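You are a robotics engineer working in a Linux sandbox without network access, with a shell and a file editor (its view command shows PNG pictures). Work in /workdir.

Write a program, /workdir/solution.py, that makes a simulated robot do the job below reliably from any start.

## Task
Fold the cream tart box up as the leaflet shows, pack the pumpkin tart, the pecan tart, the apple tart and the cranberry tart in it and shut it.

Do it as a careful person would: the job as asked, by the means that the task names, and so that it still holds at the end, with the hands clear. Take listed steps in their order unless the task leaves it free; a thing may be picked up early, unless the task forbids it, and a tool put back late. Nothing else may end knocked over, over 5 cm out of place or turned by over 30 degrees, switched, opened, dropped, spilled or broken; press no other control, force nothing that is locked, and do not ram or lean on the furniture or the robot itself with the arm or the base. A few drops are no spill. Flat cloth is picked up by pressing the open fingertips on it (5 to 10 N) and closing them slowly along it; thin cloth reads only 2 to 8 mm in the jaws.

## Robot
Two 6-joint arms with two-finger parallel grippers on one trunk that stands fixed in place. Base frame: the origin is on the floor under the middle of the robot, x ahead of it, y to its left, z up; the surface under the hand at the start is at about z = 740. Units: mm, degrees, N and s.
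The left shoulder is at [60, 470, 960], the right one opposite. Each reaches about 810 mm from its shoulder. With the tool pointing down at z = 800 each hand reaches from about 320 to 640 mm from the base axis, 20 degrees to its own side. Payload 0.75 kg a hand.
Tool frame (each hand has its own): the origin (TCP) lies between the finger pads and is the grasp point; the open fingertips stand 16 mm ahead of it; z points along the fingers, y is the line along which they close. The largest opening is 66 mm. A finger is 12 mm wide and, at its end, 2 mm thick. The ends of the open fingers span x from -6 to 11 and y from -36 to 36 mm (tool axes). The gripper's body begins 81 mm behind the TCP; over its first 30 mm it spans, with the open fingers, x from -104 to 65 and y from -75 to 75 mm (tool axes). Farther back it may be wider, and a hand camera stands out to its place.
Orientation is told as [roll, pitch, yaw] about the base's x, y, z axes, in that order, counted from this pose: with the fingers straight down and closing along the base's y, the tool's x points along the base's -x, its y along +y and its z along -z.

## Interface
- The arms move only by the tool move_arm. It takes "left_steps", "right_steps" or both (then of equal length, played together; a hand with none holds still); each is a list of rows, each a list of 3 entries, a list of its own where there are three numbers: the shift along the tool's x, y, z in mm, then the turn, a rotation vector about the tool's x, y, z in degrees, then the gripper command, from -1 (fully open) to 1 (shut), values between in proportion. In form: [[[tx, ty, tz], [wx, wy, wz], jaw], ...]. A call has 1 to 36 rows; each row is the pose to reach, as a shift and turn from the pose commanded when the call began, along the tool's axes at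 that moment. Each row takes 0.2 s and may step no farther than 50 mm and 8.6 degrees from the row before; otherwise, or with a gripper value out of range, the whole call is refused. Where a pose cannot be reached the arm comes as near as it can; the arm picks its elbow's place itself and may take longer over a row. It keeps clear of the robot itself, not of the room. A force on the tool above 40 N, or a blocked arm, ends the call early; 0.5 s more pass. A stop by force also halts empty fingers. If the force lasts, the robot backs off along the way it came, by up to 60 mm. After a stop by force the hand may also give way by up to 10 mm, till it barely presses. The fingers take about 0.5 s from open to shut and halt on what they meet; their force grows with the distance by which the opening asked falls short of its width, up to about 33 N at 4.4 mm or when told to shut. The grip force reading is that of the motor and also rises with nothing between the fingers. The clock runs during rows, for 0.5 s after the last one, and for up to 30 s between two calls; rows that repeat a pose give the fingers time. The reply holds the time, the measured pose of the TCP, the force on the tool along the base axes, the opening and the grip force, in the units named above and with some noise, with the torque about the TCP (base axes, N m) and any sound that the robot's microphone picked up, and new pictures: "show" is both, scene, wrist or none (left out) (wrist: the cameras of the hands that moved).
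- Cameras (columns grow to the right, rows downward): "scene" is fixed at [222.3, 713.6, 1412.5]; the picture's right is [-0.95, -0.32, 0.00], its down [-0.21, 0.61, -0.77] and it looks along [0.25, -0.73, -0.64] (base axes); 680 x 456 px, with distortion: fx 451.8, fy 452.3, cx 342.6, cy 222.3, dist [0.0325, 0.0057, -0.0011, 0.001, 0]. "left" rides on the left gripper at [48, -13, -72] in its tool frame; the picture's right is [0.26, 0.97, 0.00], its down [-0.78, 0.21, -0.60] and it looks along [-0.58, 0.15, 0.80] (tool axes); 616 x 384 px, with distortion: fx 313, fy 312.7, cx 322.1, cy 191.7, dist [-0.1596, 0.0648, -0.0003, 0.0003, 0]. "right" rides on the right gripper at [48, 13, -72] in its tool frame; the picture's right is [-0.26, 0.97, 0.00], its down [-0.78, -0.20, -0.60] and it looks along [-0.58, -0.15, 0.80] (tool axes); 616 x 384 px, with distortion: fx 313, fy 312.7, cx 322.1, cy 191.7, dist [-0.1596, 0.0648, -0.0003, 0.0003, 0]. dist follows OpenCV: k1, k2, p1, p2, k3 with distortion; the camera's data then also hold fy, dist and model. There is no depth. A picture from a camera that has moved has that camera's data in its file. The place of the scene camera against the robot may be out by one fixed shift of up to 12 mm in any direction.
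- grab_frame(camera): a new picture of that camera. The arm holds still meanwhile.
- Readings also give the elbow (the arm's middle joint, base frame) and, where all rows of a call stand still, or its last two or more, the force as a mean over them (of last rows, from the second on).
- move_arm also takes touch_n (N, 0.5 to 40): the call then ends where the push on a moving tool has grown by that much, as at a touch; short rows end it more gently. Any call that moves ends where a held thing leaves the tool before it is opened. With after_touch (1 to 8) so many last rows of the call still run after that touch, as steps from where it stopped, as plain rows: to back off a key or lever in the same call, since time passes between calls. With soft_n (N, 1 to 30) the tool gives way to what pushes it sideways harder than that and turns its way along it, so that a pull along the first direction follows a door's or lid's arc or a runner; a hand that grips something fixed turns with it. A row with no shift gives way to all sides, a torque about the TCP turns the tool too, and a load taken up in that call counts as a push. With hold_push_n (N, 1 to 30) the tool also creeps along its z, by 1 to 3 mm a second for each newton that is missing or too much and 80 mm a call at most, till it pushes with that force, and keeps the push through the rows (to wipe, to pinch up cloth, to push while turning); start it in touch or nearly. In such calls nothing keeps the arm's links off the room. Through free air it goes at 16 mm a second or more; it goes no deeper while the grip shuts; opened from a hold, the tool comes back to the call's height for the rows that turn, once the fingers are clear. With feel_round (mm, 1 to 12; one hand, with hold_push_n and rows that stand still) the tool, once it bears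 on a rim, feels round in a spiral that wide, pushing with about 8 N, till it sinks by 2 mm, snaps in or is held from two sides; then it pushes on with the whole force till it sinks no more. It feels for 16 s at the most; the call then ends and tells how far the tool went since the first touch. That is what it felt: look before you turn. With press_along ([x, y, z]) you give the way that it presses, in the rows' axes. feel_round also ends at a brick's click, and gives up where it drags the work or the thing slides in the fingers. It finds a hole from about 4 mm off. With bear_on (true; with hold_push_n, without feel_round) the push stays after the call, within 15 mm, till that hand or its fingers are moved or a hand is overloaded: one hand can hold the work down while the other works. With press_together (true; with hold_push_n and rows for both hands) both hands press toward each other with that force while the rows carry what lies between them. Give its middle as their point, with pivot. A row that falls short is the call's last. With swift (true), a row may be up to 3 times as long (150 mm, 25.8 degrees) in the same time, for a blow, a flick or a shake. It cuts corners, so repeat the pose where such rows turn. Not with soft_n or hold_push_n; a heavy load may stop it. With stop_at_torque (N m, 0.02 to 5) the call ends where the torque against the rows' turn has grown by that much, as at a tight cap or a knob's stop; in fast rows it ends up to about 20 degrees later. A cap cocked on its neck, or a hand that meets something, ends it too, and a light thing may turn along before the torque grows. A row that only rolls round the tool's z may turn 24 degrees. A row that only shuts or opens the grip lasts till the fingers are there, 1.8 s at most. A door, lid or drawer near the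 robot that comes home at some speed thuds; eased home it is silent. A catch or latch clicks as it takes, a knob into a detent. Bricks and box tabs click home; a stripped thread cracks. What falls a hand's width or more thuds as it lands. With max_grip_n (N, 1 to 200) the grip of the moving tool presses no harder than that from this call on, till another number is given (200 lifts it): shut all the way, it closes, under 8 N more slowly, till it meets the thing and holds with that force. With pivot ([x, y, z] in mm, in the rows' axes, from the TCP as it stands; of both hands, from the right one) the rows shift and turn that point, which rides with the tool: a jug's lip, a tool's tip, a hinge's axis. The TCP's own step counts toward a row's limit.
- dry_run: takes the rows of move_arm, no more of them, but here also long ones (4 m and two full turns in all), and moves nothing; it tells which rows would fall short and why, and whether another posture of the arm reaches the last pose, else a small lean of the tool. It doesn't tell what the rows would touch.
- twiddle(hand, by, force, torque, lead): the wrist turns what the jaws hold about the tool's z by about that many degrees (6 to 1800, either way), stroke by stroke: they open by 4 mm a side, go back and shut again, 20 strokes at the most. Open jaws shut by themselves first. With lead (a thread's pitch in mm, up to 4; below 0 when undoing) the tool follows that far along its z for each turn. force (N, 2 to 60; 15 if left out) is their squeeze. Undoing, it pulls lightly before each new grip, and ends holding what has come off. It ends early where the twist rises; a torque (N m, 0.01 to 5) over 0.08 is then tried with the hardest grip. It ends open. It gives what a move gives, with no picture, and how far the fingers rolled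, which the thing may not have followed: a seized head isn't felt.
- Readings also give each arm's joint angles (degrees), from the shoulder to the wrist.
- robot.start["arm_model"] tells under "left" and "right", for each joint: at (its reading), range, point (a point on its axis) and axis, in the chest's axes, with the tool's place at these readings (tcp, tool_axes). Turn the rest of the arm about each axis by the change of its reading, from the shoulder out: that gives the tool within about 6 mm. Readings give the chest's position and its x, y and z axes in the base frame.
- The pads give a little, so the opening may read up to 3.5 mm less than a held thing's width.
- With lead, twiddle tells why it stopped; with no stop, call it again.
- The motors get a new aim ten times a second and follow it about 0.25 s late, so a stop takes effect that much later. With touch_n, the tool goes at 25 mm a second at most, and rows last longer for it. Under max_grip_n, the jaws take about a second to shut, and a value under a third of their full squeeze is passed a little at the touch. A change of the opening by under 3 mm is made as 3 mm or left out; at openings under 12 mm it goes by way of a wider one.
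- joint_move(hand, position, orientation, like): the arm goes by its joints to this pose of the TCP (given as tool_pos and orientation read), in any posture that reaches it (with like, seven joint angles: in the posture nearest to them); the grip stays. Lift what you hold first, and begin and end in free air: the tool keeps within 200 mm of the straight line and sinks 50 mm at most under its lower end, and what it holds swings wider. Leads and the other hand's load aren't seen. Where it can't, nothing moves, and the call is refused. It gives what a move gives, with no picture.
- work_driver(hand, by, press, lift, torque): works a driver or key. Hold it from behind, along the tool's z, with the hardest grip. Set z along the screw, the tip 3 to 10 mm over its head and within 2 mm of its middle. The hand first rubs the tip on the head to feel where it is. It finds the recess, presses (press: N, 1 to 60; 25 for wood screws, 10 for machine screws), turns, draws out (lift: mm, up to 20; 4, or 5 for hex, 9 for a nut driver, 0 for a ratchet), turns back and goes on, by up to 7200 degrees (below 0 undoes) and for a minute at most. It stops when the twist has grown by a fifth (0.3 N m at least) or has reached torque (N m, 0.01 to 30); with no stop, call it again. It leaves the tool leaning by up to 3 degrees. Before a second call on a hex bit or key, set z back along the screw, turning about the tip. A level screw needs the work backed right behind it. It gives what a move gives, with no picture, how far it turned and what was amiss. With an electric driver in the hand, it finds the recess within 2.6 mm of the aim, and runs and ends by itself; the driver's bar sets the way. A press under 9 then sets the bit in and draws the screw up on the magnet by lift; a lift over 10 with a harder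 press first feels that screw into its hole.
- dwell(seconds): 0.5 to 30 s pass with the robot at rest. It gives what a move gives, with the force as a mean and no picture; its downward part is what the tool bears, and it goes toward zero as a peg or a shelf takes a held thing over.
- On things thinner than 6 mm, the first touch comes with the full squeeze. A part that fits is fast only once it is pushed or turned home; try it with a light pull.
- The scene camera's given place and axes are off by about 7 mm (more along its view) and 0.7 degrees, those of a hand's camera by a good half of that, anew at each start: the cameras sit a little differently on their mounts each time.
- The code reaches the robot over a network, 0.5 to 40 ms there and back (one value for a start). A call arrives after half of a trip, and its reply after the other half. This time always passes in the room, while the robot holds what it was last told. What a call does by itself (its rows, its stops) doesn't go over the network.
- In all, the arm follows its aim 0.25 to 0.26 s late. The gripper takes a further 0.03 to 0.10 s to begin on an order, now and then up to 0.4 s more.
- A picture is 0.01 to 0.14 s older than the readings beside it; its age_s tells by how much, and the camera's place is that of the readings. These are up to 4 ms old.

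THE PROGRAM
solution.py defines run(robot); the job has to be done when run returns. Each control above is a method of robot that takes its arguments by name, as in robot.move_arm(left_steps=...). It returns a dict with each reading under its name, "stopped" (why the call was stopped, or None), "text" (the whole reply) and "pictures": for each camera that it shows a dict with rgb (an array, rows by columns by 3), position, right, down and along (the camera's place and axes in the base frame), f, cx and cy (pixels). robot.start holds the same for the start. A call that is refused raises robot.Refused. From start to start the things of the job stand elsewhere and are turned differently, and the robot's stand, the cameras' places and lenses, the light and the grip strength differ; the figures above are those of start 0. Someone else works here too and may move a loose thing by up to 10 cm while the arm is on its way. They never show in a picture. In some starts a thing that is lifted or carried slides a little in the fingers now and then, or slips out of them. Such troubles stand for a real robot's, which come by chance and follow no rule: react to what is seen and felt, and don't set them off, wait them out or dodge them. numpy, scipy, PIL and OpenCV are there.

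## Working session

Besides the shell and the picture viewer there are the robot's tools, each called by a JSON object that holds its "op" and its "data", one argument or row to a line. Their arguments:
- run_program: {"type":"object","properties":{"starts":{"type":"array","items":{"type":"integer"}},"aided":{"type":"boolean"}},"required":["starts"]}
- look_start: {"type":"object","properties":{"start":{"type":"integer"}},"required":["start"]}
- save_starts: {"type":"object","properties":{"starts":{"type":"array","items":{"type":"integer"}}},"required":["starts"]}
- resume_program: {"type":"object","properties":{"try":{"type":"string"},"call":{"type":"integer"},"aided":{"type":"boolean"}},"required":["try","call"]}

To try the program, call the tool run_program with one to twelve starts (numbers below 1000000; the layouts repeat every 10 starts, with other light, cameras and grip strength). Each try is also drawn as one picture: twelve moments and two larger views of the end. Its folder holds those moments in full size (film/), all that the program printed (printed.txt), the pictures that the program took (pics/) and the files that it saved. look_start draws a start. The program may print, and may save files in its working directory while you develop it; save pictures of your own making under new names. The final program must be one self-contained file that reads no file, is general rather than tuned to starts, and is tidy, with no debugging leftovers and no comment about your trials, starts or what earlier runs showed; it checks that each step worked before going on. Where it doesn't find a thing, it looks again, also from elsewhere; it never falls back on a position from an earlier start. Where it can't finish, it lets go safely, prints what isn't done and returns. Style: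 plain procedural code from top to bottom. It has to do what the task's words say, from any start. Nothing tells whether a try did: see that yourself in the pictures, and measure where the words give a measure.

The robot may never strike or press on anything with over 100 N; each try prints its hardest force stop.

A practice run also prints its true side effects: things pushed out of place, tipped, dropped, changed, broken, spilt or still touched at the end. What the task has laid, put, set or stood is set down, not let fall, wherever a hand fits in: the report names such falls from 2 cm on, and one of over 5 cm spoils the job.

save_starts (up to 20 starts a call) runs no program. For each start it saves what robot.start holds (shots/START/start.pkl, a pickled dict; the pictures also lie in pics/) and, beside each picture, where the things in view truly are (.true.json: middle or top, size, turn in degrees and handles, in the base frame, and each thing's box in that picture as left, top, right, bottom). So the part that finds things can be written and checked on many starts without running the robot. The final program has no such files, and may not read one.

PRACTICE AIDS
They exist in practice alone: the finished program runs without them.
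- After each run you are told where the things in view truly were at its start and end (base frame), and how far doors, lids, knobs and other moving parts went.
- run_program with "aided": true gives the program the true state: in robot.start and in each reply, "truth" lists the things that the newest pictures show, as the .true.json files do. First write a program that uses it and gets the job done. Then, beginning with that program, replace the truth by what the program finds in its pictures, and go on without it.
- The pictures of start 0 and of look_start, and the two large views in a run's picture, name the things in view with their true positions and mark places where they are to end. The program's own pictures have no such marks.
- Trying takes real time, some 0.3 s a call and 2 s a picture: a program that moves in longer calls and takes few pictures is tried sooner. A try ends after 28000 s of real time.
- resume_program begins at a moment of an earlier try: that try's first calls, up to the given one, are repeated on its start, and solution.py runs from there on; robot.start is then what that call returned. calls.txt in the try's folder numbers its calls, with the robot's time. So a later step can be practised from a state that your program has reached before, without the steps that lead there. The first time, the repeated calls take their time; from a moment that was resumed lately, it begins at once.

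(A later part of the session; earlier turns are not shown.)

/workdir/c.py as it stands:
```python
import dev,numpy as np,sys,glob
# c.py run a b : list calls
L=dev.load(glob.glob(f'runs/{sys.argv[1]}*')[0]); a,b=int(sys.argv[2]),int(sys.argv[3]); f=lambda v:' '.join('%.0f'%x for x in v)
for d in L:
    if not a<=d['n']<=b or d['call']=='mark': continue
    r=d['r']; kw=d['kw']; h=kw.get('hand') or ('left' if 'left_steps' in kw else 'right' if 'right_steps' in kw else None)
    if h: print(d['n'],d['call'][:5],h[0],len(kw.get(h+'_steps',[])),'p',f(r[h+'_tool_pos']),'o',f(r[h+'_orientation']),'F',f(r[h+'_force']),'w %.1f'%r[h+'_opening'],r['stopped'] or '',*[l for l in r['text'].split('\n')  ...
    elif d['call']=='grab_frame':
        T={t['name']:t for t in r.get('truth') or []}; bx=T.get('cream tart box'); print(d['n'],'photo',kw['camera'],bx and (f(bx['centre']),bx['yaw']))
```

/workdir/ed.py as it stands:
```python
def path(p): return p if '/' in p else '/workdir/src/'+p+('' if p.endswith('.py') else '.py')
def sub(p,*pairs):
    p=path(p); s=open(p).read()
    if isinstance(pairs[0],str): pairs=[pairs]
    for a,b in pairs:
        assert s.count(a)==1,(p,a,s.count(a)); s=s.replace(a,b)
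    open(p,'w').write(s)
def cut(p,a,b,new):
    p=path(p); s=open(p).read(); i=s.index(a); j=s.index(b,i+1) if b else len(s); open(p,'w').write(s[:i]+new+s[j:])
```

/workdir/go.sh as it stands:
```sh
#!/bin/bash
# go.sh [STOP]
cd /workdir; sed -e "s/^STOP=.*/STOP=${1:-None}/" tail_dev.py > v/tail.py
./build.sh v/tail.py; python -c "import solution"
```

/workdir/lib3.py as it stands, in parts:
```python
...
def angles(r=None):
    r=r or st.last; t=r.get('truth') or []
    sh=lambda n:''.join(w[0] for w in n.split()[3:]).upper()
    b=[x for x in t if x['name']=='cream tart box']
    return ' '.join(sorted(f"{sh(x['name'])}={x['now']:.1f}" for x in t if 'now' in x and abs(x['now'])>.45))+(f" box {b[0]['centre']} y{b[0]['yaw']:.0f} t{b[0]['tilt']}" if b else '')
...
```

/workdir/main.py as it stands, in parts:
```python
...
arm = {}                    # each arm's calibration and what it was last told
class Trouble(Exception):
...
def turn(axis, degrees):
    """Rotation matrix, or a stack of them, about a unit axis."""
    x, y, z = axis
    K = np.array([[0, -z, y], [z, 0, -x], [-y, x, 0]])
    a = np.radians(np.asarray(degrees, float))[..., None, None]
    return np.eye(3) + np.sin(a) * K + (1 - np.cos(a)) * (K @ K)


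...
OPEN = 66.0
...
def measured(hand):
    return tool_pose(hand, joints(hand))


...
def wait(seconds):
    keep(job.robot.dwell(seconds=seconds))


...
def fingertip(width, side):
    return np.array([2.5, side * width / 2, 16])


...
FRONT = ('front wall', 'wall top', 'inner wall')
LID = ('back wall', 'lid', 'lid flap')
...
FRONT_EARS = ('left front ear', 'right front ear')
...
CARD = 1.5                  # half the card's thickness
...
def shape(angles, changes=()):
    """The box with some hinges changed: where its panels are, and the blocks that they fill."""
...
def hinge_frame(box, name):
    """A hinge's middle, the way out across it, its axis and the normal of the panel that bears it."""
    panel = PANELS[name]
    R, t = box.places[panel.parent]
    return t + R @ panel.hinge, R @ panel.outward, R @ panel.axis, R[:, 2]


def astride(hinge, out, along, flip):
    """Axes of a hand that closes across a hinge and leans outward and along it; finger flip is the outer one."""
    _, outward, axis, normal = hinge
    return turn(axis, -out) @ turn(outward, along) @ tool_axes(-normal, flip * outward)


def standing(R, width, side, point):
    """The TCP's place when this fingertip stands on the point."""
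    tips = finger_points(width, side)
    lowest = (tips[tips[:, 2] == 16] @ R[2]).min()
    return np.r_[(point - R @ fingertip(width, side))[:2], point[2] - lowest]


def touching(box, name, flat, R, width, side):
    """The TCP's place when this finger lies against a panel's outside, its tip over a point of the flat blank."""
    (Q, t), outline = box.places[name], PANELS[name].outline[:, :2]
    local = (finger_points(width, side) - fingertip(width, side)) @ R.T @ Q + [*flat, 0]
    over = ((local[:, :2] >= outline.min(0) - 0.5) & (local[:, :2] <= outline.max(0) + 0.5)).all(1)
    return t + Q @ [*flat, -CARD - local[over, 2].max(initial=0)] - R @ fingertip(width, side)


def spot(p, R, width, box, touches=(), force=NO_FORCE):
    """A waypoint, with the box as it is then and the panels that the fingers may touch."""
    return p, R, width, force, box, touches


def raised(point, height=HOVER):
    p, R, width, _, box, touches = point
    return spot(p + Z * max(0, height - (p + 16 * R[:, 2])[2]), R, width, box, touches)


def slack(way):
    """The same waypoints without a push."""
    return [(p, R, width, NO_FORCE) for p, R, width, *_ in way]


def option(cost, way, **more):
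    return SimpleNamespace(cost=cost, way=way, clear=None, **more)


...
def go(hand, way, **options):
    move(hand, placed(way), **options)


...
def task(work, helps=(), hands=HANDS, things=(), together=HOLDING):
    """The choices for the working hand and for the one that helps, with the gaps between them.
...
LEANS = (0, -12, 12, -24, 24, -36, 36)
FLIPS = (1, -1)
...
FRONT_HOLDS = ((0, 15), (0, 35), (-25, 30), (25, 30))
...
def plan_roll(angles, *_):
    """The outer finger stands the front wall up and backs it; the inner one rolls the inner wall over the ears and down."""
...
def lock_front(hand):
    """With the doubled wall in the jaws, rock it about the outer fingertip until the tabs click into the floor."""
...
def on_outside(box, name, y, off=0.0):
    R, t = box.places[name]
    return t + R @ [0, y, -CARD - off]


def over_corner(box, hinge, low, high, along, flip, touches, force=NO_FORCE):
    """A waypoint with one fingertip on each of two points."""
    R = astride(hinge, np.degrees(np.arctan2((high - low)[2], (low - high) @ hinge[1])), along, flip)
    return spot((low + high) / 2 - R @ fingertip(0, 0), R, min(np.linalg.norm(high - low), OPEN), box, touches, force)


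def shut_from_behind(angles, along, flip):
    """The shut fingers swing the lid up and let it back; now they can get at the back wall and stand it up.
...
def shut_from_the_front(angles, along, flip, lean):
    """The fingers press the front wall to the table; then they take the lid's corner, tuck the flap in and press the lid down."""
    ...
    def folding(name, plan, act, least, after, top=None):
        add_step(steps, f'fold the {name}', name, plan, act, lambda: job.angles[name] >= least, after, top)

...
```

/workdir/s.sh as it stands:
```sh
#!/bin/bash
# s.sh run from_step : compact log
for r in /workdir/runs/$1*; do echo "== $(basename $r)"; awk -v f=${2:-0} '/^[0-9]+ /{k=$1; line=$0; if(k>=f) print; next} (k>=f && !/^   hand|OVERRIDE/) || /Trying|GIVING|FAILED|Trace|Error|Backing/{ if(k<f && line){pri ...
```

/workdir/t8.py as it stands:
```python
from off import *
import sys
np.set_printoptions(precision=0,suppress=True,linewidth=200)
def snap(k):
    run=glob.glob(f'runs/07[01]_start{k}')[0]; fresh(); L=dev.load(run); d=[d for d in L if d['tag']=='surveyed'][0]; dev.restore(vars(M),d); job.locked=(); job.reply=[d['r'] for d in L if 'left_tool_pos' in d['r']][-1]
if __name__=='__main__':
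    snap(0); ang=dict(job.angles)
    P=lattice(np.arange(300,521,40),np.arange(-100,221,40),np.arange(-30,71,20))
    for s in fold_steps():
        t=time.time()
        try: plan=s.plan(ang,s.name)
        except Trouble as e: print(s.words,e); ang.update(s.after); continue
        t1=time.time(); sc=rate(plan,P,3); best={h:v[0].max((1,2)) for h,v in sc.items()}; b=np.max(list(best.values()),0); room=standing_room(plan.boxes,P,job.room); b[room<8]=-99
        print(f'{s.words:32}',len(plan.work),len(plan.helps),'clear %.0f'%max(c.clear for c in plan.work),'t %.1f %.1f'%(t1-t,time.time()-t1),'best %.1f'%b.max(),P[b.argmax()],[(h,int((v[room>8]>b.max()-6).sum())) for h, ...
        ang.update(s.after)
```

```bash
cd /workdir && sed -n '/^def move/,/^def shift/p' src/a_arm.py | head -120; cat t16.py; cat t30.py
```

```text
def move(hand, way, step=25.0, degrees=6.0, rest=0, newtons=4.0, gliding=False, **options):
    """Move through waypoints (place, axes, opening, force); what is left out or None stays as it is."""
    a, rows = arm[hand], []
    last = (a.p, a.R, a.width, a.force)
    for point in way:
        point = [old if new is None else np.asarray(new, float) for new, old in zip((*point, None, None, None), last)]
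        twist = spin_of(last[1].T @ point[1])
        count = max(1, int(np.ceil(max(np.linalg.norm(point[0] - last[0]) / step, np.linalg.norm(twist) / degrees,
                                       np.linalg.norm(point[3] - last[3]) / newtons) - 1e-6)))
        for t in np.arange(1, count + 1) / count:
            p, _, width, force = (old + t * (new - old) for new, old in zip(point, last))
            rows.append((p, last[1] @ spin(twist * t), float(width), force))
        last = point
    rows += rows[-1:] * rest
    states, q, slide = [], a.q, a.slide
    wound = q + COMPLIANCE * push_torque(hand, q, a.force)
    for p, R, width, force in rows:
        before, (q, room) = q, nearest_joints(hand, p, R, q)
        if (room < -3 and abs(q[4]) > 12) or np.abs(q - before).max() > 60:
            raise Trouble(f'the {hand} arm does not reach')
        push = push_torque(hand, q, force)
        slide = np.clip(slide + (q + COMPLIANCE * push - wound) / 0.12, -1, 1)
        slide = np.where((np.abs(push) > 1.5) & (force[2] < -10) & (not gliding), np.sign(push), slide)
        wound = q + COMPLIANCE * push
        states.append(dict(p=p, R=R, width=width, force=force, q=q, slide=slide, sent=motor_pose(hand, q, slide, force)))
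    play(hand, states, **options)


def play(hand, states, **options):
    """Send the motors through these states, with rows in between where a step would be too long."""
    a = arm[hand]
    while states:
        (p0, R0), rows = a.sent, []
        while len(rows) < min(36, len(states)):
            (p, R), state = states[len(rows) - 1]['sent'] if rows else a.sent, states[len(rows)]
            by, twist = state['sent'][0] - p, spin_of(R.T @ state['sent'][1])
            if np.linalg.norm(by) > 45 or np.linalg.norm(twist) > 8:
                states.insert(len(rows), {**state, 'sent': (p + by / 2, R @ spin(twist / 2))})
            else:
                rows.append([((p + by - p0) @ R0).tolist(), spin_of(R0.T @ state['sent'][1]).tolist(),
                             float(np.clip(1 - 2 * state['width'] / OPEN, -1, 1))])
        reply, done = keep(job.robot.move_arm(**{hand + '_steps': rows}, **options)), len(rows)
        vars(a).update(states[done - 1])
        if reply['stopped'] or 'out of reach' in reply['text']:
            held = dict(vars(arm[OTHER[hand]]))
            for each in HANDS if reply['stopped'] else [hand]:
                take_up(each)
            if 'held thing left' not in (reply['stopped'] or ''):
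                raise Trouble(f'the {hand} arm was stopped: {reply["stopped"]}')
            if held['force'].any():
                play(OTHER[hand], [held])
            done = int(re.search(r'row (\d+)', reply['stopped']).group(1))
        states = states[done:]


def grip(hand, width, rest=0, **options):
    move(hand, [(None, None, width)], rest=rest, **options)


def shift(hand, by, **options):
from t8 import *
snap(0); steps=list_steps()
for k in map(int,sys.argv[1:]):
    s=steps[k]; t=time.time(); p=s.nominal(); sc=s.scores(); print(s.words,len(p.work),len(p.helps),'clear',max(c.clear for c in p.work),'best',sc.max(),PLACES[sc.argmax()],'n within 6:',(sc>sc.max()-6).sum(),'t %.1f'%(time.time()-t))
    c=min(p.work,key=lambda c:c.cost)
    if k in (9,10):
        for P,R,w,f,box,_ in c.way: print('   ',[(P+R@fingertip(w,s))[1:] for s in (1,-1)],round(w),f[1:])
from t8 import *
for k in (0,5,6,8):
    snap(k); steps=list_steps(); job.tarts={}
    s=steps[20]; p=s.nominal(); sc=s.scores(); print(k,len(p.work),len(p.helps),[round(c.clear) for c in p.helps],'best',sc.max(),PLACES[sc.argmax()],(sc>sc.max()-6).sum())
ang=steps[20].before
for along in (0,12,24):
  for flip in FLIPS:
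    w=shut_from_behind(ang,along,flip); print(along,flip,[round(clearance(option(0,[q]))) for q in w])
for P,R,w,f,box,_ in shut_from_behind(ang,0,1): print('   ',[(P+R@fingertip(w,s))[1:] for s in (1,-1)],round(w),f[1:])
```

```bash
cd /workdir && cat > v/e1.py <<'EOF'
import sys; sys.path.insert(0,'/workdir')
from ed import sub,cut
cut('f_steps','def plan_roll(','def lock_front(','''def plan_roll(angles, *_):
    """The outer finger stands the front wall up and backs it; the inner one rolls the inner wall over the ears and down.

    That finger slides toward the free edge all the way, so that its drag draws the narrow wall top over too.
    """
    hinge, choices = hinge_frame(shape(angles), 'front wall'), []
    middle, outward = hinge[:2]
    start, sprung = angles['front wall'], angles['wall top'] + angles['inner wall']
    # the bend above the wall, lean, the fingertip's distance from the inner wall's hinge, push inward and down
    stages = [(72, 41, 25, 4, 1), (88, 33, 25, 3, 3), (101, 26, 26, 2, 4), (116, 21, 29, 1, 5), (131, 15, 32, -1, 5),
              (147, 8, 34, -1, 5), (163, 2, 36, -1, 4)]
    for scale, along, flip in itertools.product((1, 0.8) if sprung > 80 else (1,), LEANS, FLIPS):
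        way = []
        for wall, out, width, inward in zip([*np.linspace(start, 89, 4), 89], (14, 22, 33, 44, 44), [OPEN] * 4 + [48], (0, 2.5, 4, 4.5, 4.5)):
            R, now = astride(hinge, out * scale, along, flip), shape(angles, {'front wall': wall})
            way.append(spot(touching(now, 'front wall', (0, -122), R, width, flip), R, width, now, FRONT + FRONT_EARS, -inward * outward))
        way.insert(0, spot(way[0][0] + 12 * outward, *way[0][1:3], *way[0][4:]))
        for bent, out, reach, inward, down in (stage for stage in stages if stage[0] > min(sprung - 5, 150)):
            top, flat = min(bent - 18, 95), (0, -138.7 - reach)
            R, now = astride(hinge, out * scale, along, flip), shape(angles, zip(FRONT, (88, top, bent - top)))
            Q, t = now.places['inner wall']
            width = np.clip(((middle - t - Q @ [*flat, -CARD]) @ outward + 3.5) / abs(R[:, 1] @ outward), 12, OPEN)
            way.append(spot(touching(now, 'inner wall', flat, R, width, -flip), R, width, now, FRONT + FRONT_EARS, -inward * outward - down * Z))
        p = way[-1][0]
        rocked = [spot(p + (R - Q) @ fingertip(width, flip), Q, width, now, FRONT + FRONT_EARS) for Q in turn(hinge[2], [-15, 8]) @ R]
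        choices.append(option(abs(along) / 6 + (1 - scale) * 30, [raised(way[0], 130)] + way + rocked + [raised(way[-1])]))
    return task(choices, FRONT_HOLDS)


''')
sub('f_steps','''    go(hand, way[2:6], step=6, degrees=3)
    for point in way[6:-3]:
        go(hand, [point], step=6, degrees=3)
''','''    go(hand, way[2:7], step=6, degrees=3)
    more = 0.0
    for p, R, width, force, *_ in way[7:-3]:
        go(hand, [(p, R, width, force - more * Z)], step=6, degrees=3)
        more = np.clip(more + 0.8 * (measured(hand)[0] - arm[hand].p)[2], 0, 9)
''')
cut('h_shut','def shut_from_behind(','def shut_from_the_front(','''def shut_from_behind(angles, along, flip):
    """The shut fingers swing the lid up and let it back; now there is room to open them and push lower down.

    The wings pass the ears only with the back wall upright, so one finger stays on it while the other tips the lid over.
    """
    hinge, start, way = hinge_frame(shape(angles), 'back wall'), np.array([angles['back wall'], angles['lid']]), []
    R = astride(hinge, 66, along, flip)
    # hinge angles, the upper fingertip's distance from the lid's hinge, opening, push
    stages = ((start - [4, 2], 185, 0, 0), (start - [4, 2], 130, 0, 0), (start + [12, 5], 130, 0, 0), ((60, 28), 130, 0, 0),
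              ((82, 30), 130, 0, 1), ((62, 24), 130, 0, 0), ((45, 14), 125, 0, 0), ((45, 14), 80, 63, 0), ((45, 14), 48, 63, 0),
              ((62, 18), 48, 63, 1), ((76, 21), 48, 63, 2), ((86, 26), 48, 63, 4))
    for bends, reach, width, push in stages:
        now = shape(angles, zip(LID, bends))
        p = touching(now, 'lid', (0, 134 + min(reach, 130)), R, width, -flip)
        way.append(spot(p + max(0, reach - 130) * now.places['lid'][0][:, 1], R, width, now, LID, -push * Y))
    for lid, forward, down in ((33, 7, 2), (45, 8, 3), (53, 6, 3), (59, 2, 4), (68, 1, 4)):
        now = shape(angles, zip(LID, (90, lid)))
        wall, top = on_outside(now, 'back wall', 117), on_outside(now, 'lid', 182)
        way.append(over_corner(now, hinge, wall, top, along, flip, LID, -forward * Y - down * Z))
    p, R, width, *_ = way[-1]
    return way + [spot(p - 45 * R[:, 2], R, width, now, LID)]


''')
sub('h_shut','''    go(far, rear[5:8], step=14)
    for k in range(8, len(rear) - 2):
''','''    go(far, rear[5:9], step=14)
    for k in range(9, len(rear) - 2):
''')
sub('h_shut',"slack(rear[k - 1:5:-1] + rear[2::-1])","slack(rear[k - 1:5:-1] + rear[1::-1])")
sub('f_steps','''    go(hand, way[2:-1], step=12, rest=1)
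    wait(3)
''','''    go(hand, way[2:-1], step=12, rest=1)
    wait(6)
''')
sub('j_steps',"folding(wing, plan_wing, clamp_fold, 84,","folding(wing, plan_wing, clamp_fold, 86,")
sub('j_steps',"wing: (0, 89, 120)}","wing: (0, 92, 120)}")
sub('j_steps',"job.angles['inner wall'] > 56","job.angles['inner wall'] > 62")
EOF
python v/e1.py && ./go.sh && python t16.py 10 && python t30.py
```

```text
roll the inner wall in and lock it 28 213 clear 18.0 best 10.815664768218994 [380. -50.  -6.] n within 6: 219 t 2.1
    [array([-129.,  122.]), array([-65., 138.])] 66 [0. 0.]
    [array([-129.,   22.]), array([-65.,  38.])] 66 [0. 0.]
    [array([-117.,   22.]), array([-53.,  38.])] 66 [-0.  0.]
    [array([-106.,   34.]), array([-45.,  59.])] 66 [ 2. -0.]
    [array([-95.,  40.]), array([-39.,  76.])] 66 [ 4. -0.]
    [array([-84.,  42.]), array([-36.,  88.])] 66 [ 4. -0.]
    [array([-84.,  42.]), array([-49.,  75.])] 48 [ 4. -0.]
    [array([-85.,  37.]), array([-53.,  58.])] 39 [ 3. -3.]
    [array([-85.,  34.]), array([-51.,  51.])] 38 [ 2. -4.]
    [array([-85.,  28.]), array([-50.,  42.])] 38 [ 1. -5.]
    [array([-85.,  24.]), array([-51.,  33.])] 35 [-1. -5.]
    [array([-85.,  21.]), array([-56.,  25.])] 29 [-1. -5.]
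    [array([-85.,  18.]), array([-64.,  19.])] 21 [-1. -4.]
    [array([-85.,  18.]), array([-65.,  24.])] 21 [0. 0.]
    [array([-85.,  18.]), array([-64.,  16.])] 21 [0. 0.]
    [array([-85.,  90.]), array([-64.,  90.])] 21 [0. 0.]
0 28 12 [15, 15, 13, 12, 12, 13, 8, 7, 7, 8, 2, 2] best 16.543593883514404 [380. -75.  -6.] 236
5 28 12 [15, 15, 13, 12, 12, 13, 8, 7, 7, 8, 2, 2] best 16.543593883514404 [360.  25.  -6.] 44
6 28 12 [15, 15, 13, 12, 12, 13, 8, 7, 7, 8, 2, 2] best 16.543593883514404 [380.   0.  -6.] 71
8 28 12 [15, 15, 13, 12, 12, 13, 8, 7, 7, 8, 2, 2] best 16.543593883514404 [400.  50.   6.] 21
0 1 [18, 18, 18, 18, 18, 18, 18, 18, 15, 18, 18, 18, 18, 18, 18, 18, 18, 18]
0 -1 [18, 18, 18, 18, 18, 18, 18, 18, 15, 18, 18, 18, 18, 18, 18, 18, 18, 18]
12 1 [18, 18, 18, 18, 18, 18, 18, 18, 12, 18, 18, 18, 18, 18, 18, 18, 18, 18]
12 -1 [18, 18, 18, 18, 18, 18, 18, 18, 13, 18, 18, 18, 18, 18, 18, 18, 18, 18]
24 1 [18, 14, 18, 18, 18, 18, 18, 12, 7, 18, 18, 18, 18, 18, 18, 18, 18, 18]
24 -1 [18, 16, 18, 18, 18, 18, 18, 15, 8, 18, 18, 18, 18, 18, 18, 18, 18, 18]
    [array([305.,  82.]), array([305.,  82.])] 0 [0. 0.]
    [array([255.,  59.]), array([255.,  59.])] 0 [0. 0.]
    [array([217., 121.]), array([217., 121.])] 0 [0. 0.]
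    [array([115., 177.]), array([115., 177.])] 0 [0. 0.]
    [array([ 42., 175.]), array([ 42., 175.])] 0 [-1. -0.]
    [array([118., 177.]), array([118., 177.])] 0 [0. 0.]
    [array([186., 144.]), array([186., 144.])] 0 [0. 0.]
    [array([188.,  48.]), array([163., 106.])] 63 [0. 0.]
    [array([172.,  21.]), array([146.,  78.])] 63 [0. 0.]
    [array([143.,  37.]), array([117.,  95.])] 63 [-1. -0.]
    [array([116.,  43.]), array([ 90., 100.])] 63 [-2. -0.]
    [array([94., 41.]), array([69., 99.])] 63 [-4. -0.]
    [array([83., 37.]), array([57., 95.])] 64 [-7. -2.]
    [array([83., 37.]), array([49., 89.])] 62 [-8. -3.]
    [array([83., 37.]), array([44., 84.])] 61 [-6. -3.]
    [array([83., 37.]), array([41., 80.])] 60 [-2. -4.]
    [array([83., 37.]), array([38., 73.])] 58 [-1. -4.]
    [array([111.,  72.]), array([ 66., 109.])] 58 [0. 0.]
```

```bash
cd /workdir && python c.py 088_start35 927 960 | cut -c1-150; ./s.sh 088_start32 11 250 | awk '/^13 /{exit} {print}'; python c.py 088_start32 505 530 | cut -c1-170; sed -n '/^LID_HOLDS/,/^def plan_wing/p' src/f_steps.py
```

```text
927 move_ l 6 p 302 326 856 o -68 2 22 F 2 1 -4 w 0.0 
928 photo scene ('379 21 741', 18.0)
929 photo right ('379 21 741', 18.0)
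930 move_ r 3 p 399 -60 800 o 42 1 21 F 0 -0 -4 w 0.0 
931 move_ r 1 p 398 -58 807 o 42 0 21 F 2 1 -4 w 0.0 
932 move_ r 3 p 404 -77 862 o 42 1 20 F 1 1 -4 w 0.0 
933 move_ l 1 p 301 326 856 o -68 2 22 F 2 -0 -4 w 0.0 
934 move_ l 1 p 301 326 862 o -68 1 22 F 2 1 -4 w 0.0 
935 joint r 0 p 326 -346 1017 o -1 -18 28 F 4 1 -2 w 0.0 
936 joint l 0 p 348 325 962 o -47 -21 -25 F -1 -0 -3 w 0.0 
937 joint l 0 p 310 247 1025 o -3 -1 -87 F -0 0 -2 w 0.0 
938 move_ l 1 p 310 247 1026 o -3 -1 -87 F 1 -1 -1 w 66.0 
940 photo left ('361 -349 914', 26.0)
941 joint l 0 p 326 338 1020 o -6 -18 -22 F 2 -1 2 w 66.0 
942 joint r 0 p 272 -7 970 o 10 -8 30 F -3 -4 -2 w 0.0 
943 move_ r 1 p 274 -7 972 o 10 -8 29 F -1 -2 0 w 65.5  heard: thud, thud
945 photo right ('369 -222 1', -74.0)
946 joint r 0 p 326 -346 1019 o -1 -19 28 F 3 1 1 w 65.5 
947 joint l 0 p 206 225 995 o -6 -12 -26 F 1 0 2 w 66.0 
949 photo left ('369 -222 1', -74.0)
950 joint l 0 p 326 337 1021 o -6 -18 -23 F 0 -2 -3 w 66.0 
951 joint r 0 p 270 -59 941 o 24 -15 28 F -2 -3 -0 w 65.5 
953 photo right ('369 -222 1', -74.0)
954 joint r 0 p 326 -347 1019 o -1 -19 28 F 2 1 1 w 65.5 
955 joint l 0 p 252 251 1008 o 12 -1 -87 F -2 2 -2 w 66.0 
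957 photo left ('369 -222 1', -74.0)
958 joint l 0 p 326 338 1020 o -6 -18 -23 F 3 -1 2 w 66.0 
959 joint r 0 p 284 -105 931 o 24 -15 29 F -3 -3 -0 w 65.5 
== 088_start32
11 lift the lid flap n 474 t 814
   look 2 [383.9 -67.8   5.8] err [0.1 0.9 0.1] WT 86/79 IW 93/100 LF 24/24 RFE 90/90 n 501
12 fold the back wall n 501 t 861
Trying to fold the back wall: the left arm was stopped: stopped in row 6 (left hand): the force on the tool passed its limit at 40 N (the readings are from after the stop); the commanded pose is now the measured one.
   look 2 [383.  -70.3   5.7] err [-0.8  1.4  0. ]  n 529
      hold [-1.4 -2.  -0. ] BW 90 n 544
   look 2 [383.1 -70.6   6. ] err [-0.7  1.1  0.3] BW 40/42 L 16/14 n 557
505 photo right ('382 -59 742', 6.0)
506 move_ r 4 p 391 -94 778 o -4 27 -122 F -0 -1 1 w 0.0 
507 move_ r 7 p 388 -92 763 o -4 27 -120 F 2 4 17 w 0.0 
509 photo left ('382 -61 742', 6.0)
510 move_ l 1 p 338 275 833 o 42 4 -180 F -0 -1 1 w 39.8 
511 move_ l 3 p 334 275 760 o 42 3 180 F -4 0 6 w 39.6 
512 move_ l 6 p 341 273 760 o 42 2 -178 F 2 0 -0 w 39.6 stopped in row 6 (left hand): the force on the tool passed its limit at 40 N (the readings are from after the stop
513 move_ l 1 p 341 273 760 o 42 2 -178 F 1 0 0 w 39.6 
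514 move_ l 1 p 340 273 766 o 42 2 -178 F 2 -1 -4 w 39.8 
515 move_ l 4 p 340 292 868 o 42 2 -176 F -1 1 -2 w 39.8 
516 move_ r 1 p 387 -92 762 o -4 27 -120 F -0 0 -0 w 0.0 
517 move_ r 1 p 386 -93 766 o -4 27 -120 F 2 2 -3 w 0.0 
518 move_ r 4 p 379 -101 877 o -5 27 -120 F 1 -1 -3 w 0.0 
519 joint r 0 p 330 -328 1023 o 9 -20 21 F 2 1 1 w 0.0 
520 joint l 0 p 415 166 952 o 28 -38 -66 F 0 -0 -2 w 39.8 
521 joint l 0 p 244 118 947 o -7 -14 -5 F -0 -0 -3 w 39.8 
522 move_ l 1 p 244 118 948 o -7 -14 -5 F 0 -0 -2 w 65.8 
524 photo left ('382 -62 742', 6.0)
525 joint l 0 p 326 351 1017 o 3 -18 -32 F 4 -2 0 w 65.8 
526 joint r 0 p 460 -33 937 o -34 -4 176 F -3 -2 -0 w 0.0 
527 move_ r 1 p 461 -31 937 o -34 -4 177 F -4 -4 -0 w 65.6 
529 photo right ('382 -62 742', 6.0)
530 joint l 0 p 338 267 840 o -44 -2 -1 F 1 -1 2 w 65.8 
LID_HOLDS = ((0, 10), (0, -20), (-25, -20), (25, -20))


def plan_lift(angles, *_):
    """A finger slides under the flap and swings the lid up until the back wall stands."""
    hinge, start, choices = hinge_frame(shape(angles), 'back wall'), [angles[name] for name in LID], []
    stages = [(None, 56, 1), (None, 33, 1), ((4, 0, 0), 26, 1), ((12, 1, 0), 22, 1), ((25, 4, 0), 20, 1), ((40, 7, 0), 20, 1),
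              ((55, 12, 0), 22, 1), ((70, 18, 0), 24, 0.9), ((82, 26, 0), 24, 0.8), ((90, 34, 0), 24, 0.8)]
    for out, along, flip in itertools.product((45, 38), LEANS, FLIPS):
        way = []
        for bends, reach, scale in stages:
            R, now, flat = astride(hinge, out * scale, along, flip), shape(angles, zip(LID, np.maximum(bends or 0, start))), (0, 286 + reach)
            p = touching(now, 'lid flap', flat, R, 40, flip) if bends else standing(R, 40, flip, np.array([*flat, 0.5]))
            way.append(spot(p, R, 40, now, LID + WINGS))
        p, R, *rest = way[5]
        choices.append(option(abs(along) / 6 + (45 - out) / 2, [raised(way[0])] + way + [(p - 45 * R[:, 2], R, *rest)]))
    return task(choices, LID_HOLDS)


def lift_lid(chosen):
    fold_over(chosen, 3, 3, 4, step=14)
    go(chosen.hand, chosen.way[-1:])


def clamp_way(angles, name, stages, flat, pointing, flip, gape, touches):
    """The way of a hand that takes a panel by its faces and carries it through the stages."""
    way = []
    for back, width, changes in [(55, gape, stages[0]), (0, gape, stages[0])] + [(0, 0, s) for s in stages[1:]] + [(50, 25, stages[4])]:
        now = shape(angles, changes)
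        Q, t = now.places[name]
        R = Q @ tool_axes(pointing, flip * Z)
        way.append(spot(t + Q @ [*flat, 0] - R @ [2.5, 0, 16 + back], R, width, now, touches))
    return way


def plan_wing(angles, name, top):
```

```bash
cd /workdir && cat > v/e1.py <<'EOF'
import sys; sys.path.insert(0,'/workdir')
from ed import sub,cut
sub('f_steps',"standing(R, 40, flip, np.array([*flat, 0.5]))","standing(R, 40, flip, np.array([*flat, np.clip(start[2] / 5 - 1, 0.5, 4)]))")
EOF
python v/e1.py && sed -i "s/^TRACE=.*/TRACE=('s10','s20')/; /if step.act is shut and TRACE: job.tries=9/d" tail_dev.py && ./go.sh && grep -n "2500" dev.py tail_dev.py; sed -n '/^def fold_over/,/^def /p' src/f_steps.py
```

```text
tail_dev.py:90:            if (STOP is not None and k>=STOP) or job.reply['time_s']>2500: return
def fold_over(chosen, first, seconds, back, step=8):
    """Come down to the start, push the panel over, hold it there to set the crease, and let it spring back."""
    hand, way = chosen.hand, chosen.way
    get_ready(chosen)
    go(hand, [raised(way[1], 16)], step=30)
    go(hand, way[1:first], step=6, rest=1)
    go(hand, way[first:-1], step=step, rest=2)
    wait(seconds)
    go(hand, slack(way[-3:-3 - back:-1]), step=14, newtons=8)


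def plan_side(angles, name, top):
```

{"op": "run_program", "data": {
  "starts": [40,41,42,43,44,45,46,47,48,49,56,58],
  "aided": true
}}

```text
start 40: the program ran to its end; ended at 1487 s after 977 calls; force stops 0; side effects: none; picture: runs/089_start40/film.png
truly, at the start (base frame, mm): cream tart box middle [425.0, 19.0, 741.0], turned 13.0 degrees; pumpkin tart middle [360.0, -273.0, 762.0], turned -77.0 degrees; cream tart box inside top [424.0, 21.0, 743.0], turned 13.0 degrees; pecan tart middle [379.0, -357.0, 762.0], turned -37.0 degrees; apple tart middle [454.0, -252.0, 762.0], turned 3.0 degrees; cranberry tart middle [472.0, -336.0, 762.0], turned 43.0 degrees; cream tart box left side middle [321.0, -5.0, 741.0], turned to 0.0 degrees (shut 90.0, open 0.0); cream tart box left back ear middle [296.0, 99.0, 741.0], turned to 0.0 degrees (shut 90.0, open 0.0); cream tart box left front ear middle [345.0, -110.0, 741.0], turned to -0.0 degrees (shut 90.0, open 0.0); cream tart box back wall middle [400.0, 124.0, 741.0], turned to -0.0 degrees (shut 90.0, open 0.0); cream tart box front wall middle [449.0, -85.0, 741.0], turned to -0.0 degrees (shut 90.0, open 0.0); cream tart box wall top middle [456.0, -113.0, 741.0], turned to -0.0 degrees (shut 90.0, open 0.0); serving board middle [416.0, -304.0, 746.0], turned -77.0 degrees; cream tart box left lid wing middle [282.0, 204.0, 741.0], turned to 0.0 degrees (shut 90.0, open 0.0); cream tart box inner wall middle [463.0, -141.0, 741.0], turned to -0.0 degrees (shut 90.0, open 0.0); cream tart box right side middle [529.0, 44.0, 741.0], turned to -0.0 degrees (shut 90.0, open 0.0)
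truly, at the end (base frame, mm): cream tart box middle [371.0, -52.0, 741.0], turned -5.0 degrees; serving board middle [416.0, -304.0, 746.0], turned -77.0 degrees; cream tart box wall top middle [363.0, -131.0, 793.0], turned to 86.8 degrees (shut 90.0, open 0.0); cream tart box front wall middle [363.0, -134.0, 767.0], turned to 89.4 degrees (shut 90.0, open 0.0); cream tart box inner wall middle [364.0, -127.0, 768.0], turned to 92.4 degrees (shut 90.0, open 0.0); cream tart box lid flap middle [364.0, -122.0, 772.0], turned to 87.3 degrees (shut 90.0, open 0.0); cream tart box lid middle [372.0, -45.0, 793.0], turned to 92.4 degrees (shut 90.0, open 0.0); cream tart box left lid wing middle [296.0, -41.0, 773.0], turned to 93.2 degrees (shut 90.0, open 0.0); cream tart box left side middle [290.0, -45.0, 767.0], turned to 89.8 degrees (shut 90.0, open 0.0); cream tart box right lid wing middle [447.0, -56.0, 773.0], turned to 93.9 degrees (shut 90.0, open 0.0); cream tart box right side middle [452.0, -60.0, 767.0], turned to 89.5 degrees (shut 90.0, open 0.0); cream tart box left back ear middle [325.0, 31.0, 767.0], turned to 89.5 degrees (shut 90.0, open 0.0); cream tart box back wall middle [379.0, 30.0, 767.0], turned to 87.5 degrees (shut 90.0, open 0.0)
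truly, parts that move: cream tart box left side turns from 90 (shut) to 0 (open) degrees: 0 at the start, 0 to 158.1 on the way, 89.8 at the end; cream tart box left back ear turns from 90 (shut) to 0 (open) degrees: 0 at the start, -69.4 to 154.8 on the way, 89.5 at the end; cream tart box left front ear turns from 90 (shut) to 0 (open) degrees: -0 at the start, -69.4 to 157.6 on the way, 89.6 at the end; cream tart box back wall turns from 90 (shut) to 0 (open) degrees: -0 at the start, -1.8 to 90.5 on the way, 87.5 at the end; cream tart box front wall turns from 90 (shut) to 0 (open) degrees: -0 at the start, -0.1 to 91.4 on the way, 89.4 at the end; cream tart box wall top turns from 90 (shut) to 0 (open) degrees: -0 at the start, -0 to 106.3 on the way, 86.8 at the end; cream tart box left lid wing turns from 90 (shut) to 0 (open) degrees: 0 at the start, 0 to 157.1 on the way, 93.2 at the end; cream tart box inner wall turns from 90 (shut) to 0 (open) degrees: -0 at the start, -0.1 to 109.9 on the way, 92.4 at the end

start 41: the program ran to its end; ended at 1544 s after 1012 calls; force stops 0; side effects: none; picture: runs/089_start41/film.png
truly, at the start (base frame, mm): cream tart box middle [472.0, 46.0, 741.0], turned -2.0 degrees; pumpkin tart middle [427.0, -244.0, 762.0], turned -94.0 degrees; cream tart box inside top [472.0, 47.0, 743.0], turned -2.0 degrees; pecan tart middle [422.0, -330.0, 762.0], turned -54.0 degrees; apple tart middle [523.0, -250.0, 762.0], turned -14.0 degrees; cranberry tart middle [517.0, -336.0, 762.0], turned 26.0 degrees; serving board middle [472.0, -290.0, 746.0], turned -94.0 degrees; cream tart box inner wall middle [465.0, -119.0, 741.0], turned to -0.0 degrees (shut 90.0, open 0.0); cream tart box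 wall top middle [466.0, -91.0, 741.0], turned to -0.0 degrees (shut 90.0, open 0.0); cream tart box left side middle [364.0, 50.0, 741.0], turned to -0.0 degrees (shut 90.0, open 0.0); cream tart box left front ear middle [361.0, -58.0, 741.0], turned to -0.0 degrees (shut 90.0, open 0.0); cream tart box front wall middle [467.0, -62.0, 741.0], turned to -0.0 degrees (shut 90.0, open 0.0); cream tart box left back ear middle [369.0, 156.0, 741.0], turned to 0.0 degrees (shut 90.0, open 0.0); cream tart box right front ear middle [574.0, -66.0, 741.0], turned to -0.0 degrees (shut 90.0, open 0.0); cream tart box back wall middle [476.0, 153.0, 741.0], turned to -0.0 degrees (shut 90.0, open 0.0); cream tart box left lid wing middle [383.0, 262.0, 741.0], turned to 0.0 degrees (shut 90.0, open 0.0)
truly, at the end (base frame, mm): cream tart box middle [354.0, -84.0, 741.0], turned -15.0 degrees; pumpkin tart middle [387.0, -92.0, 753.0], turned -85.0 degrees; cream tart box inside top [354.0, -82.0, 743.0], turned -15.0 degrees; pecan tart middle [321.0, -77.0, 753.0], turned -18.0 degrees; apple tart middle [396.0, -41.0, 753.0], turned -14.0 degrees; cranberry tart middle [333.0, -25.0, 753.0], turned 25.0 degrees; cream tart box lid flap middle [406.0, 115.0, 911.0], turned to 64.9 degrees (shut 90.0, open 0.0); cream tart box wall top middle [334.0, -160.0, 793.0], turned to 81.0 degrees (shut 90.0, open 0.0); cream tart box left lid wing middle [318.0, 87.0, 846.0], turned to 88.0 degrees (shut 90.0, open 0.0); cream tart box front wall middle [333.0, -163.0, 767.0], turned to 89.5 degrees (shut 90.0, open 0.0); cream tart box inner wall middle [335.0, -156.0, 768.0], turned to 98.1 degrees (shut 90.0, open 0.0); serving board middle [472.0, -290.0, 746.0], turned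 -94.0 degrees; cream tart box lid middle [397.0, 81.0, 831.0], turned to 19.6 degrees (shut 90.0, open 0.0); cream tart box right side middle [433.0, -105.0, 767.0], turned to 89.3 degrees (shut 90.0, open 0.0); cream tart box right lid wing middle [469.0, 48.0, 845.0], turned to 87.4 degrees (shut 90.0, open 0.0); cream tart box left side middle [275.0, -63.0, 767.0], turned to 90.0 degrees (shut 90.0, open 0.0)
truly, parts that move: cream tart box inner wall turns from 90 (shut) to 0 (open) degrees: -0 at the start, -0 to 109.4 on the way, 98.1 at the end; cream tart box wall top turns from 90 (shut) to 0 (open) degrees: -0 at the start, -0 to 100 on the way, 81 at the end; cream tart box left side turns from 90 (shut) to 0 (open) degrees: -0 at the start, -0 to 159.6 on the way, 90 at the end; cream tart box left front ear turns from 90 (shut) to 0 (open) degrees: -0 at the start, -74.2 to 158.4 on the way, 89.6 at the end; cream tart box front wall turns from 90 (shut) to 0 (open) degrees: -0 at the start, -0.3 to 90.5 on the way, 89.5 at the end; cream tart box left back ear turns from 90 (shut) to 0 (open) degrees: 0 at the start, -74.2 to 160.5 on the way, 88.7 at the end; cream tart box right front ear turns from 90 (shut) to 0 (open) degrees: -0 at the start, -73.1 to 151.2 on the way, 89.6 at the end; cream tart box back wall turns from 90 (shut) to 0 (open) degrees: -0 at the start, -0.6 to 90.5 on the way, 33.6 at the end

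start 42: the program ran to its end; ended at 1594 s after 1061 calls; force stops 0; side effects: none; picture: runs/089_start42/film.png
truly, at the start (base frame, mm): cream tart box middle [482.0, 13.0, 741.0], turned 14.0 degrees; pumpkin tart middle [403.0, -270.0, 762.0], turned -68.0 degrees; cream tart box inside top [482.0, 15.0, 743.0], turned 14.0 degrees; pecan tart middle [436.0, -350.0, 762.0], turned -28.0 degrees; apple tart middle [492.0, -234.0, 762.0], turned 12.0 degrees; cranberry tart middle [524.0, -313.0, 762.0], turned 52.0 degrees; serving board middle [464.0, -292.0, 746.0], turned -68.0 degrees; cream tart box left side middle [379.0, -14.0, 741.0], turned to -0.0 degrees (shut 90.0, open 0.0); cream tart box left back ear middle [352.0, 90.0, 741.0], turned to 0.0 degrees (shut 90.0, open 0.0); cream tart box left front ear middle [405.0, -118.0, 741.0], turned to -0.0 degrees (shut 90.0, open 0.0); cream tart box left lid wing middle [336.0, 195.0, 741.0], turned to 0.0 degrees (shut 90.0, open 0.0); cream tart box back wall middle [456.0, 117.0, 741.0], turned to -0.0 degrees (shut 90.0, open 0.0); cream tart box lid middle [430.0, 216.0, 741.0], turned to 0.0 degrees (shut 90.0, open 0.0); cream tart box front wall middle [509.0, -91.0, 741.0], turned to -0.0 degrees (shut 90.0, open 0.0); cream tart box inner wall middle [523.0, -146.0, 741.0], turned to -0.0 degrees (shut 90.0, open 0.0); cream tart box wall top middle [516.0, -119.0, 741.0], turned to -0.0 degrees (shut 90.0, open 0.0)
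truly, at the end (base frame, mm): cream tart box middle [376.0, -44.0, 741.0], turned -5.0 degrees; serving board middle [464.0, -292.0, 746.0], turned -68.0 degrees; cream tart box wall top middle [369.0, -123.0, 793.0], turned to 86.2 degrees (shut 90.0, open 0.0); cream tart box front wall middle [368.0, -126.0, 767.0], turned to 89.4 degrees (shut 90.0, open 0.0); cream tart box inner wall middle [369.0, -119.0, 768.0], turned to 93.0 degrees (shut 90.0, open 0.0); cream tart box lid flap middle [369.0, -114.0, 770.0], turned to 86.7 degrees (shut 90.0, open 0.0); cream tart box lid middle [376.0, -37.0, 792.0], turned to 93.1 degrees (shut 90.0, open 0.0); cream tart box left lid wing middle [300.0, -34.0, 772.0], turned to 92.8 degrees (shut 90.0, open 0.0); cream tart box left side middle [294.0, -37.0, 767.0], turned to 89.5 degrees (shut 90.0, open 0.0); cream tart box right side middle [457.0, -52.0, 767.0], turned to 89.5 degrees (shut 90.0, open 0.0); cream tart box left back ear middle [330.0, 38.0, 767.0], turned to 89.4 degrees (shut 90.0, open 0.0); cream tart box back wall middle [383.0, 38.0, 767.0], turned to 87.6 degrees (shut 90.0, open 0.0)
truly, parts that move: cream tart box left side turns from 90 (shut) to 0 (open) degrees: -0 at the start, -0 to 158.2 on the way, 89.5 at the end; cream tart box left back ear turns from 90 (shut) to 0 (open) degrees: 0 at the start, -69.7 to 156.1 on the way, 89.4 at the end; cream tart box left front ear turns from 90 (shut) to 0 (open) degrees: -0 at the start, -69.8 to 152.3 on the way, 89.6 at the end; cream tart box left lid wing turns from 90 (shut) to 0 (open) degrees: 0 at the start, 0 to 157 on the way, 92.8 at the end; cream tart box back wall turns from 90 (shut) to 0 (open) degrees: -0 at the start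, -0.9 to 90.5 on the way, 87.6 at the end; cream tart box lid turns from 90 (shut) to 0 (open) degrees: 0 at the start, -0.3 to 93.1 on the way, 93.1 at the end; cream tart box front wall turns from 90 (shut) to 0 (open) degrees: -0 at the start, -0.2 to 91.1 on the way, 89.4 at the end; cream tart box inner wall turns from 90 (shut) to 0 (open) degrees: -0 at the start, -0.2 to 120.9 on the way, 93 at the end

start 43: the program ran to its end; ended at 1131 s after 707 calls; force stops 0; side effects: none; picture: runs/089_start43/film.png
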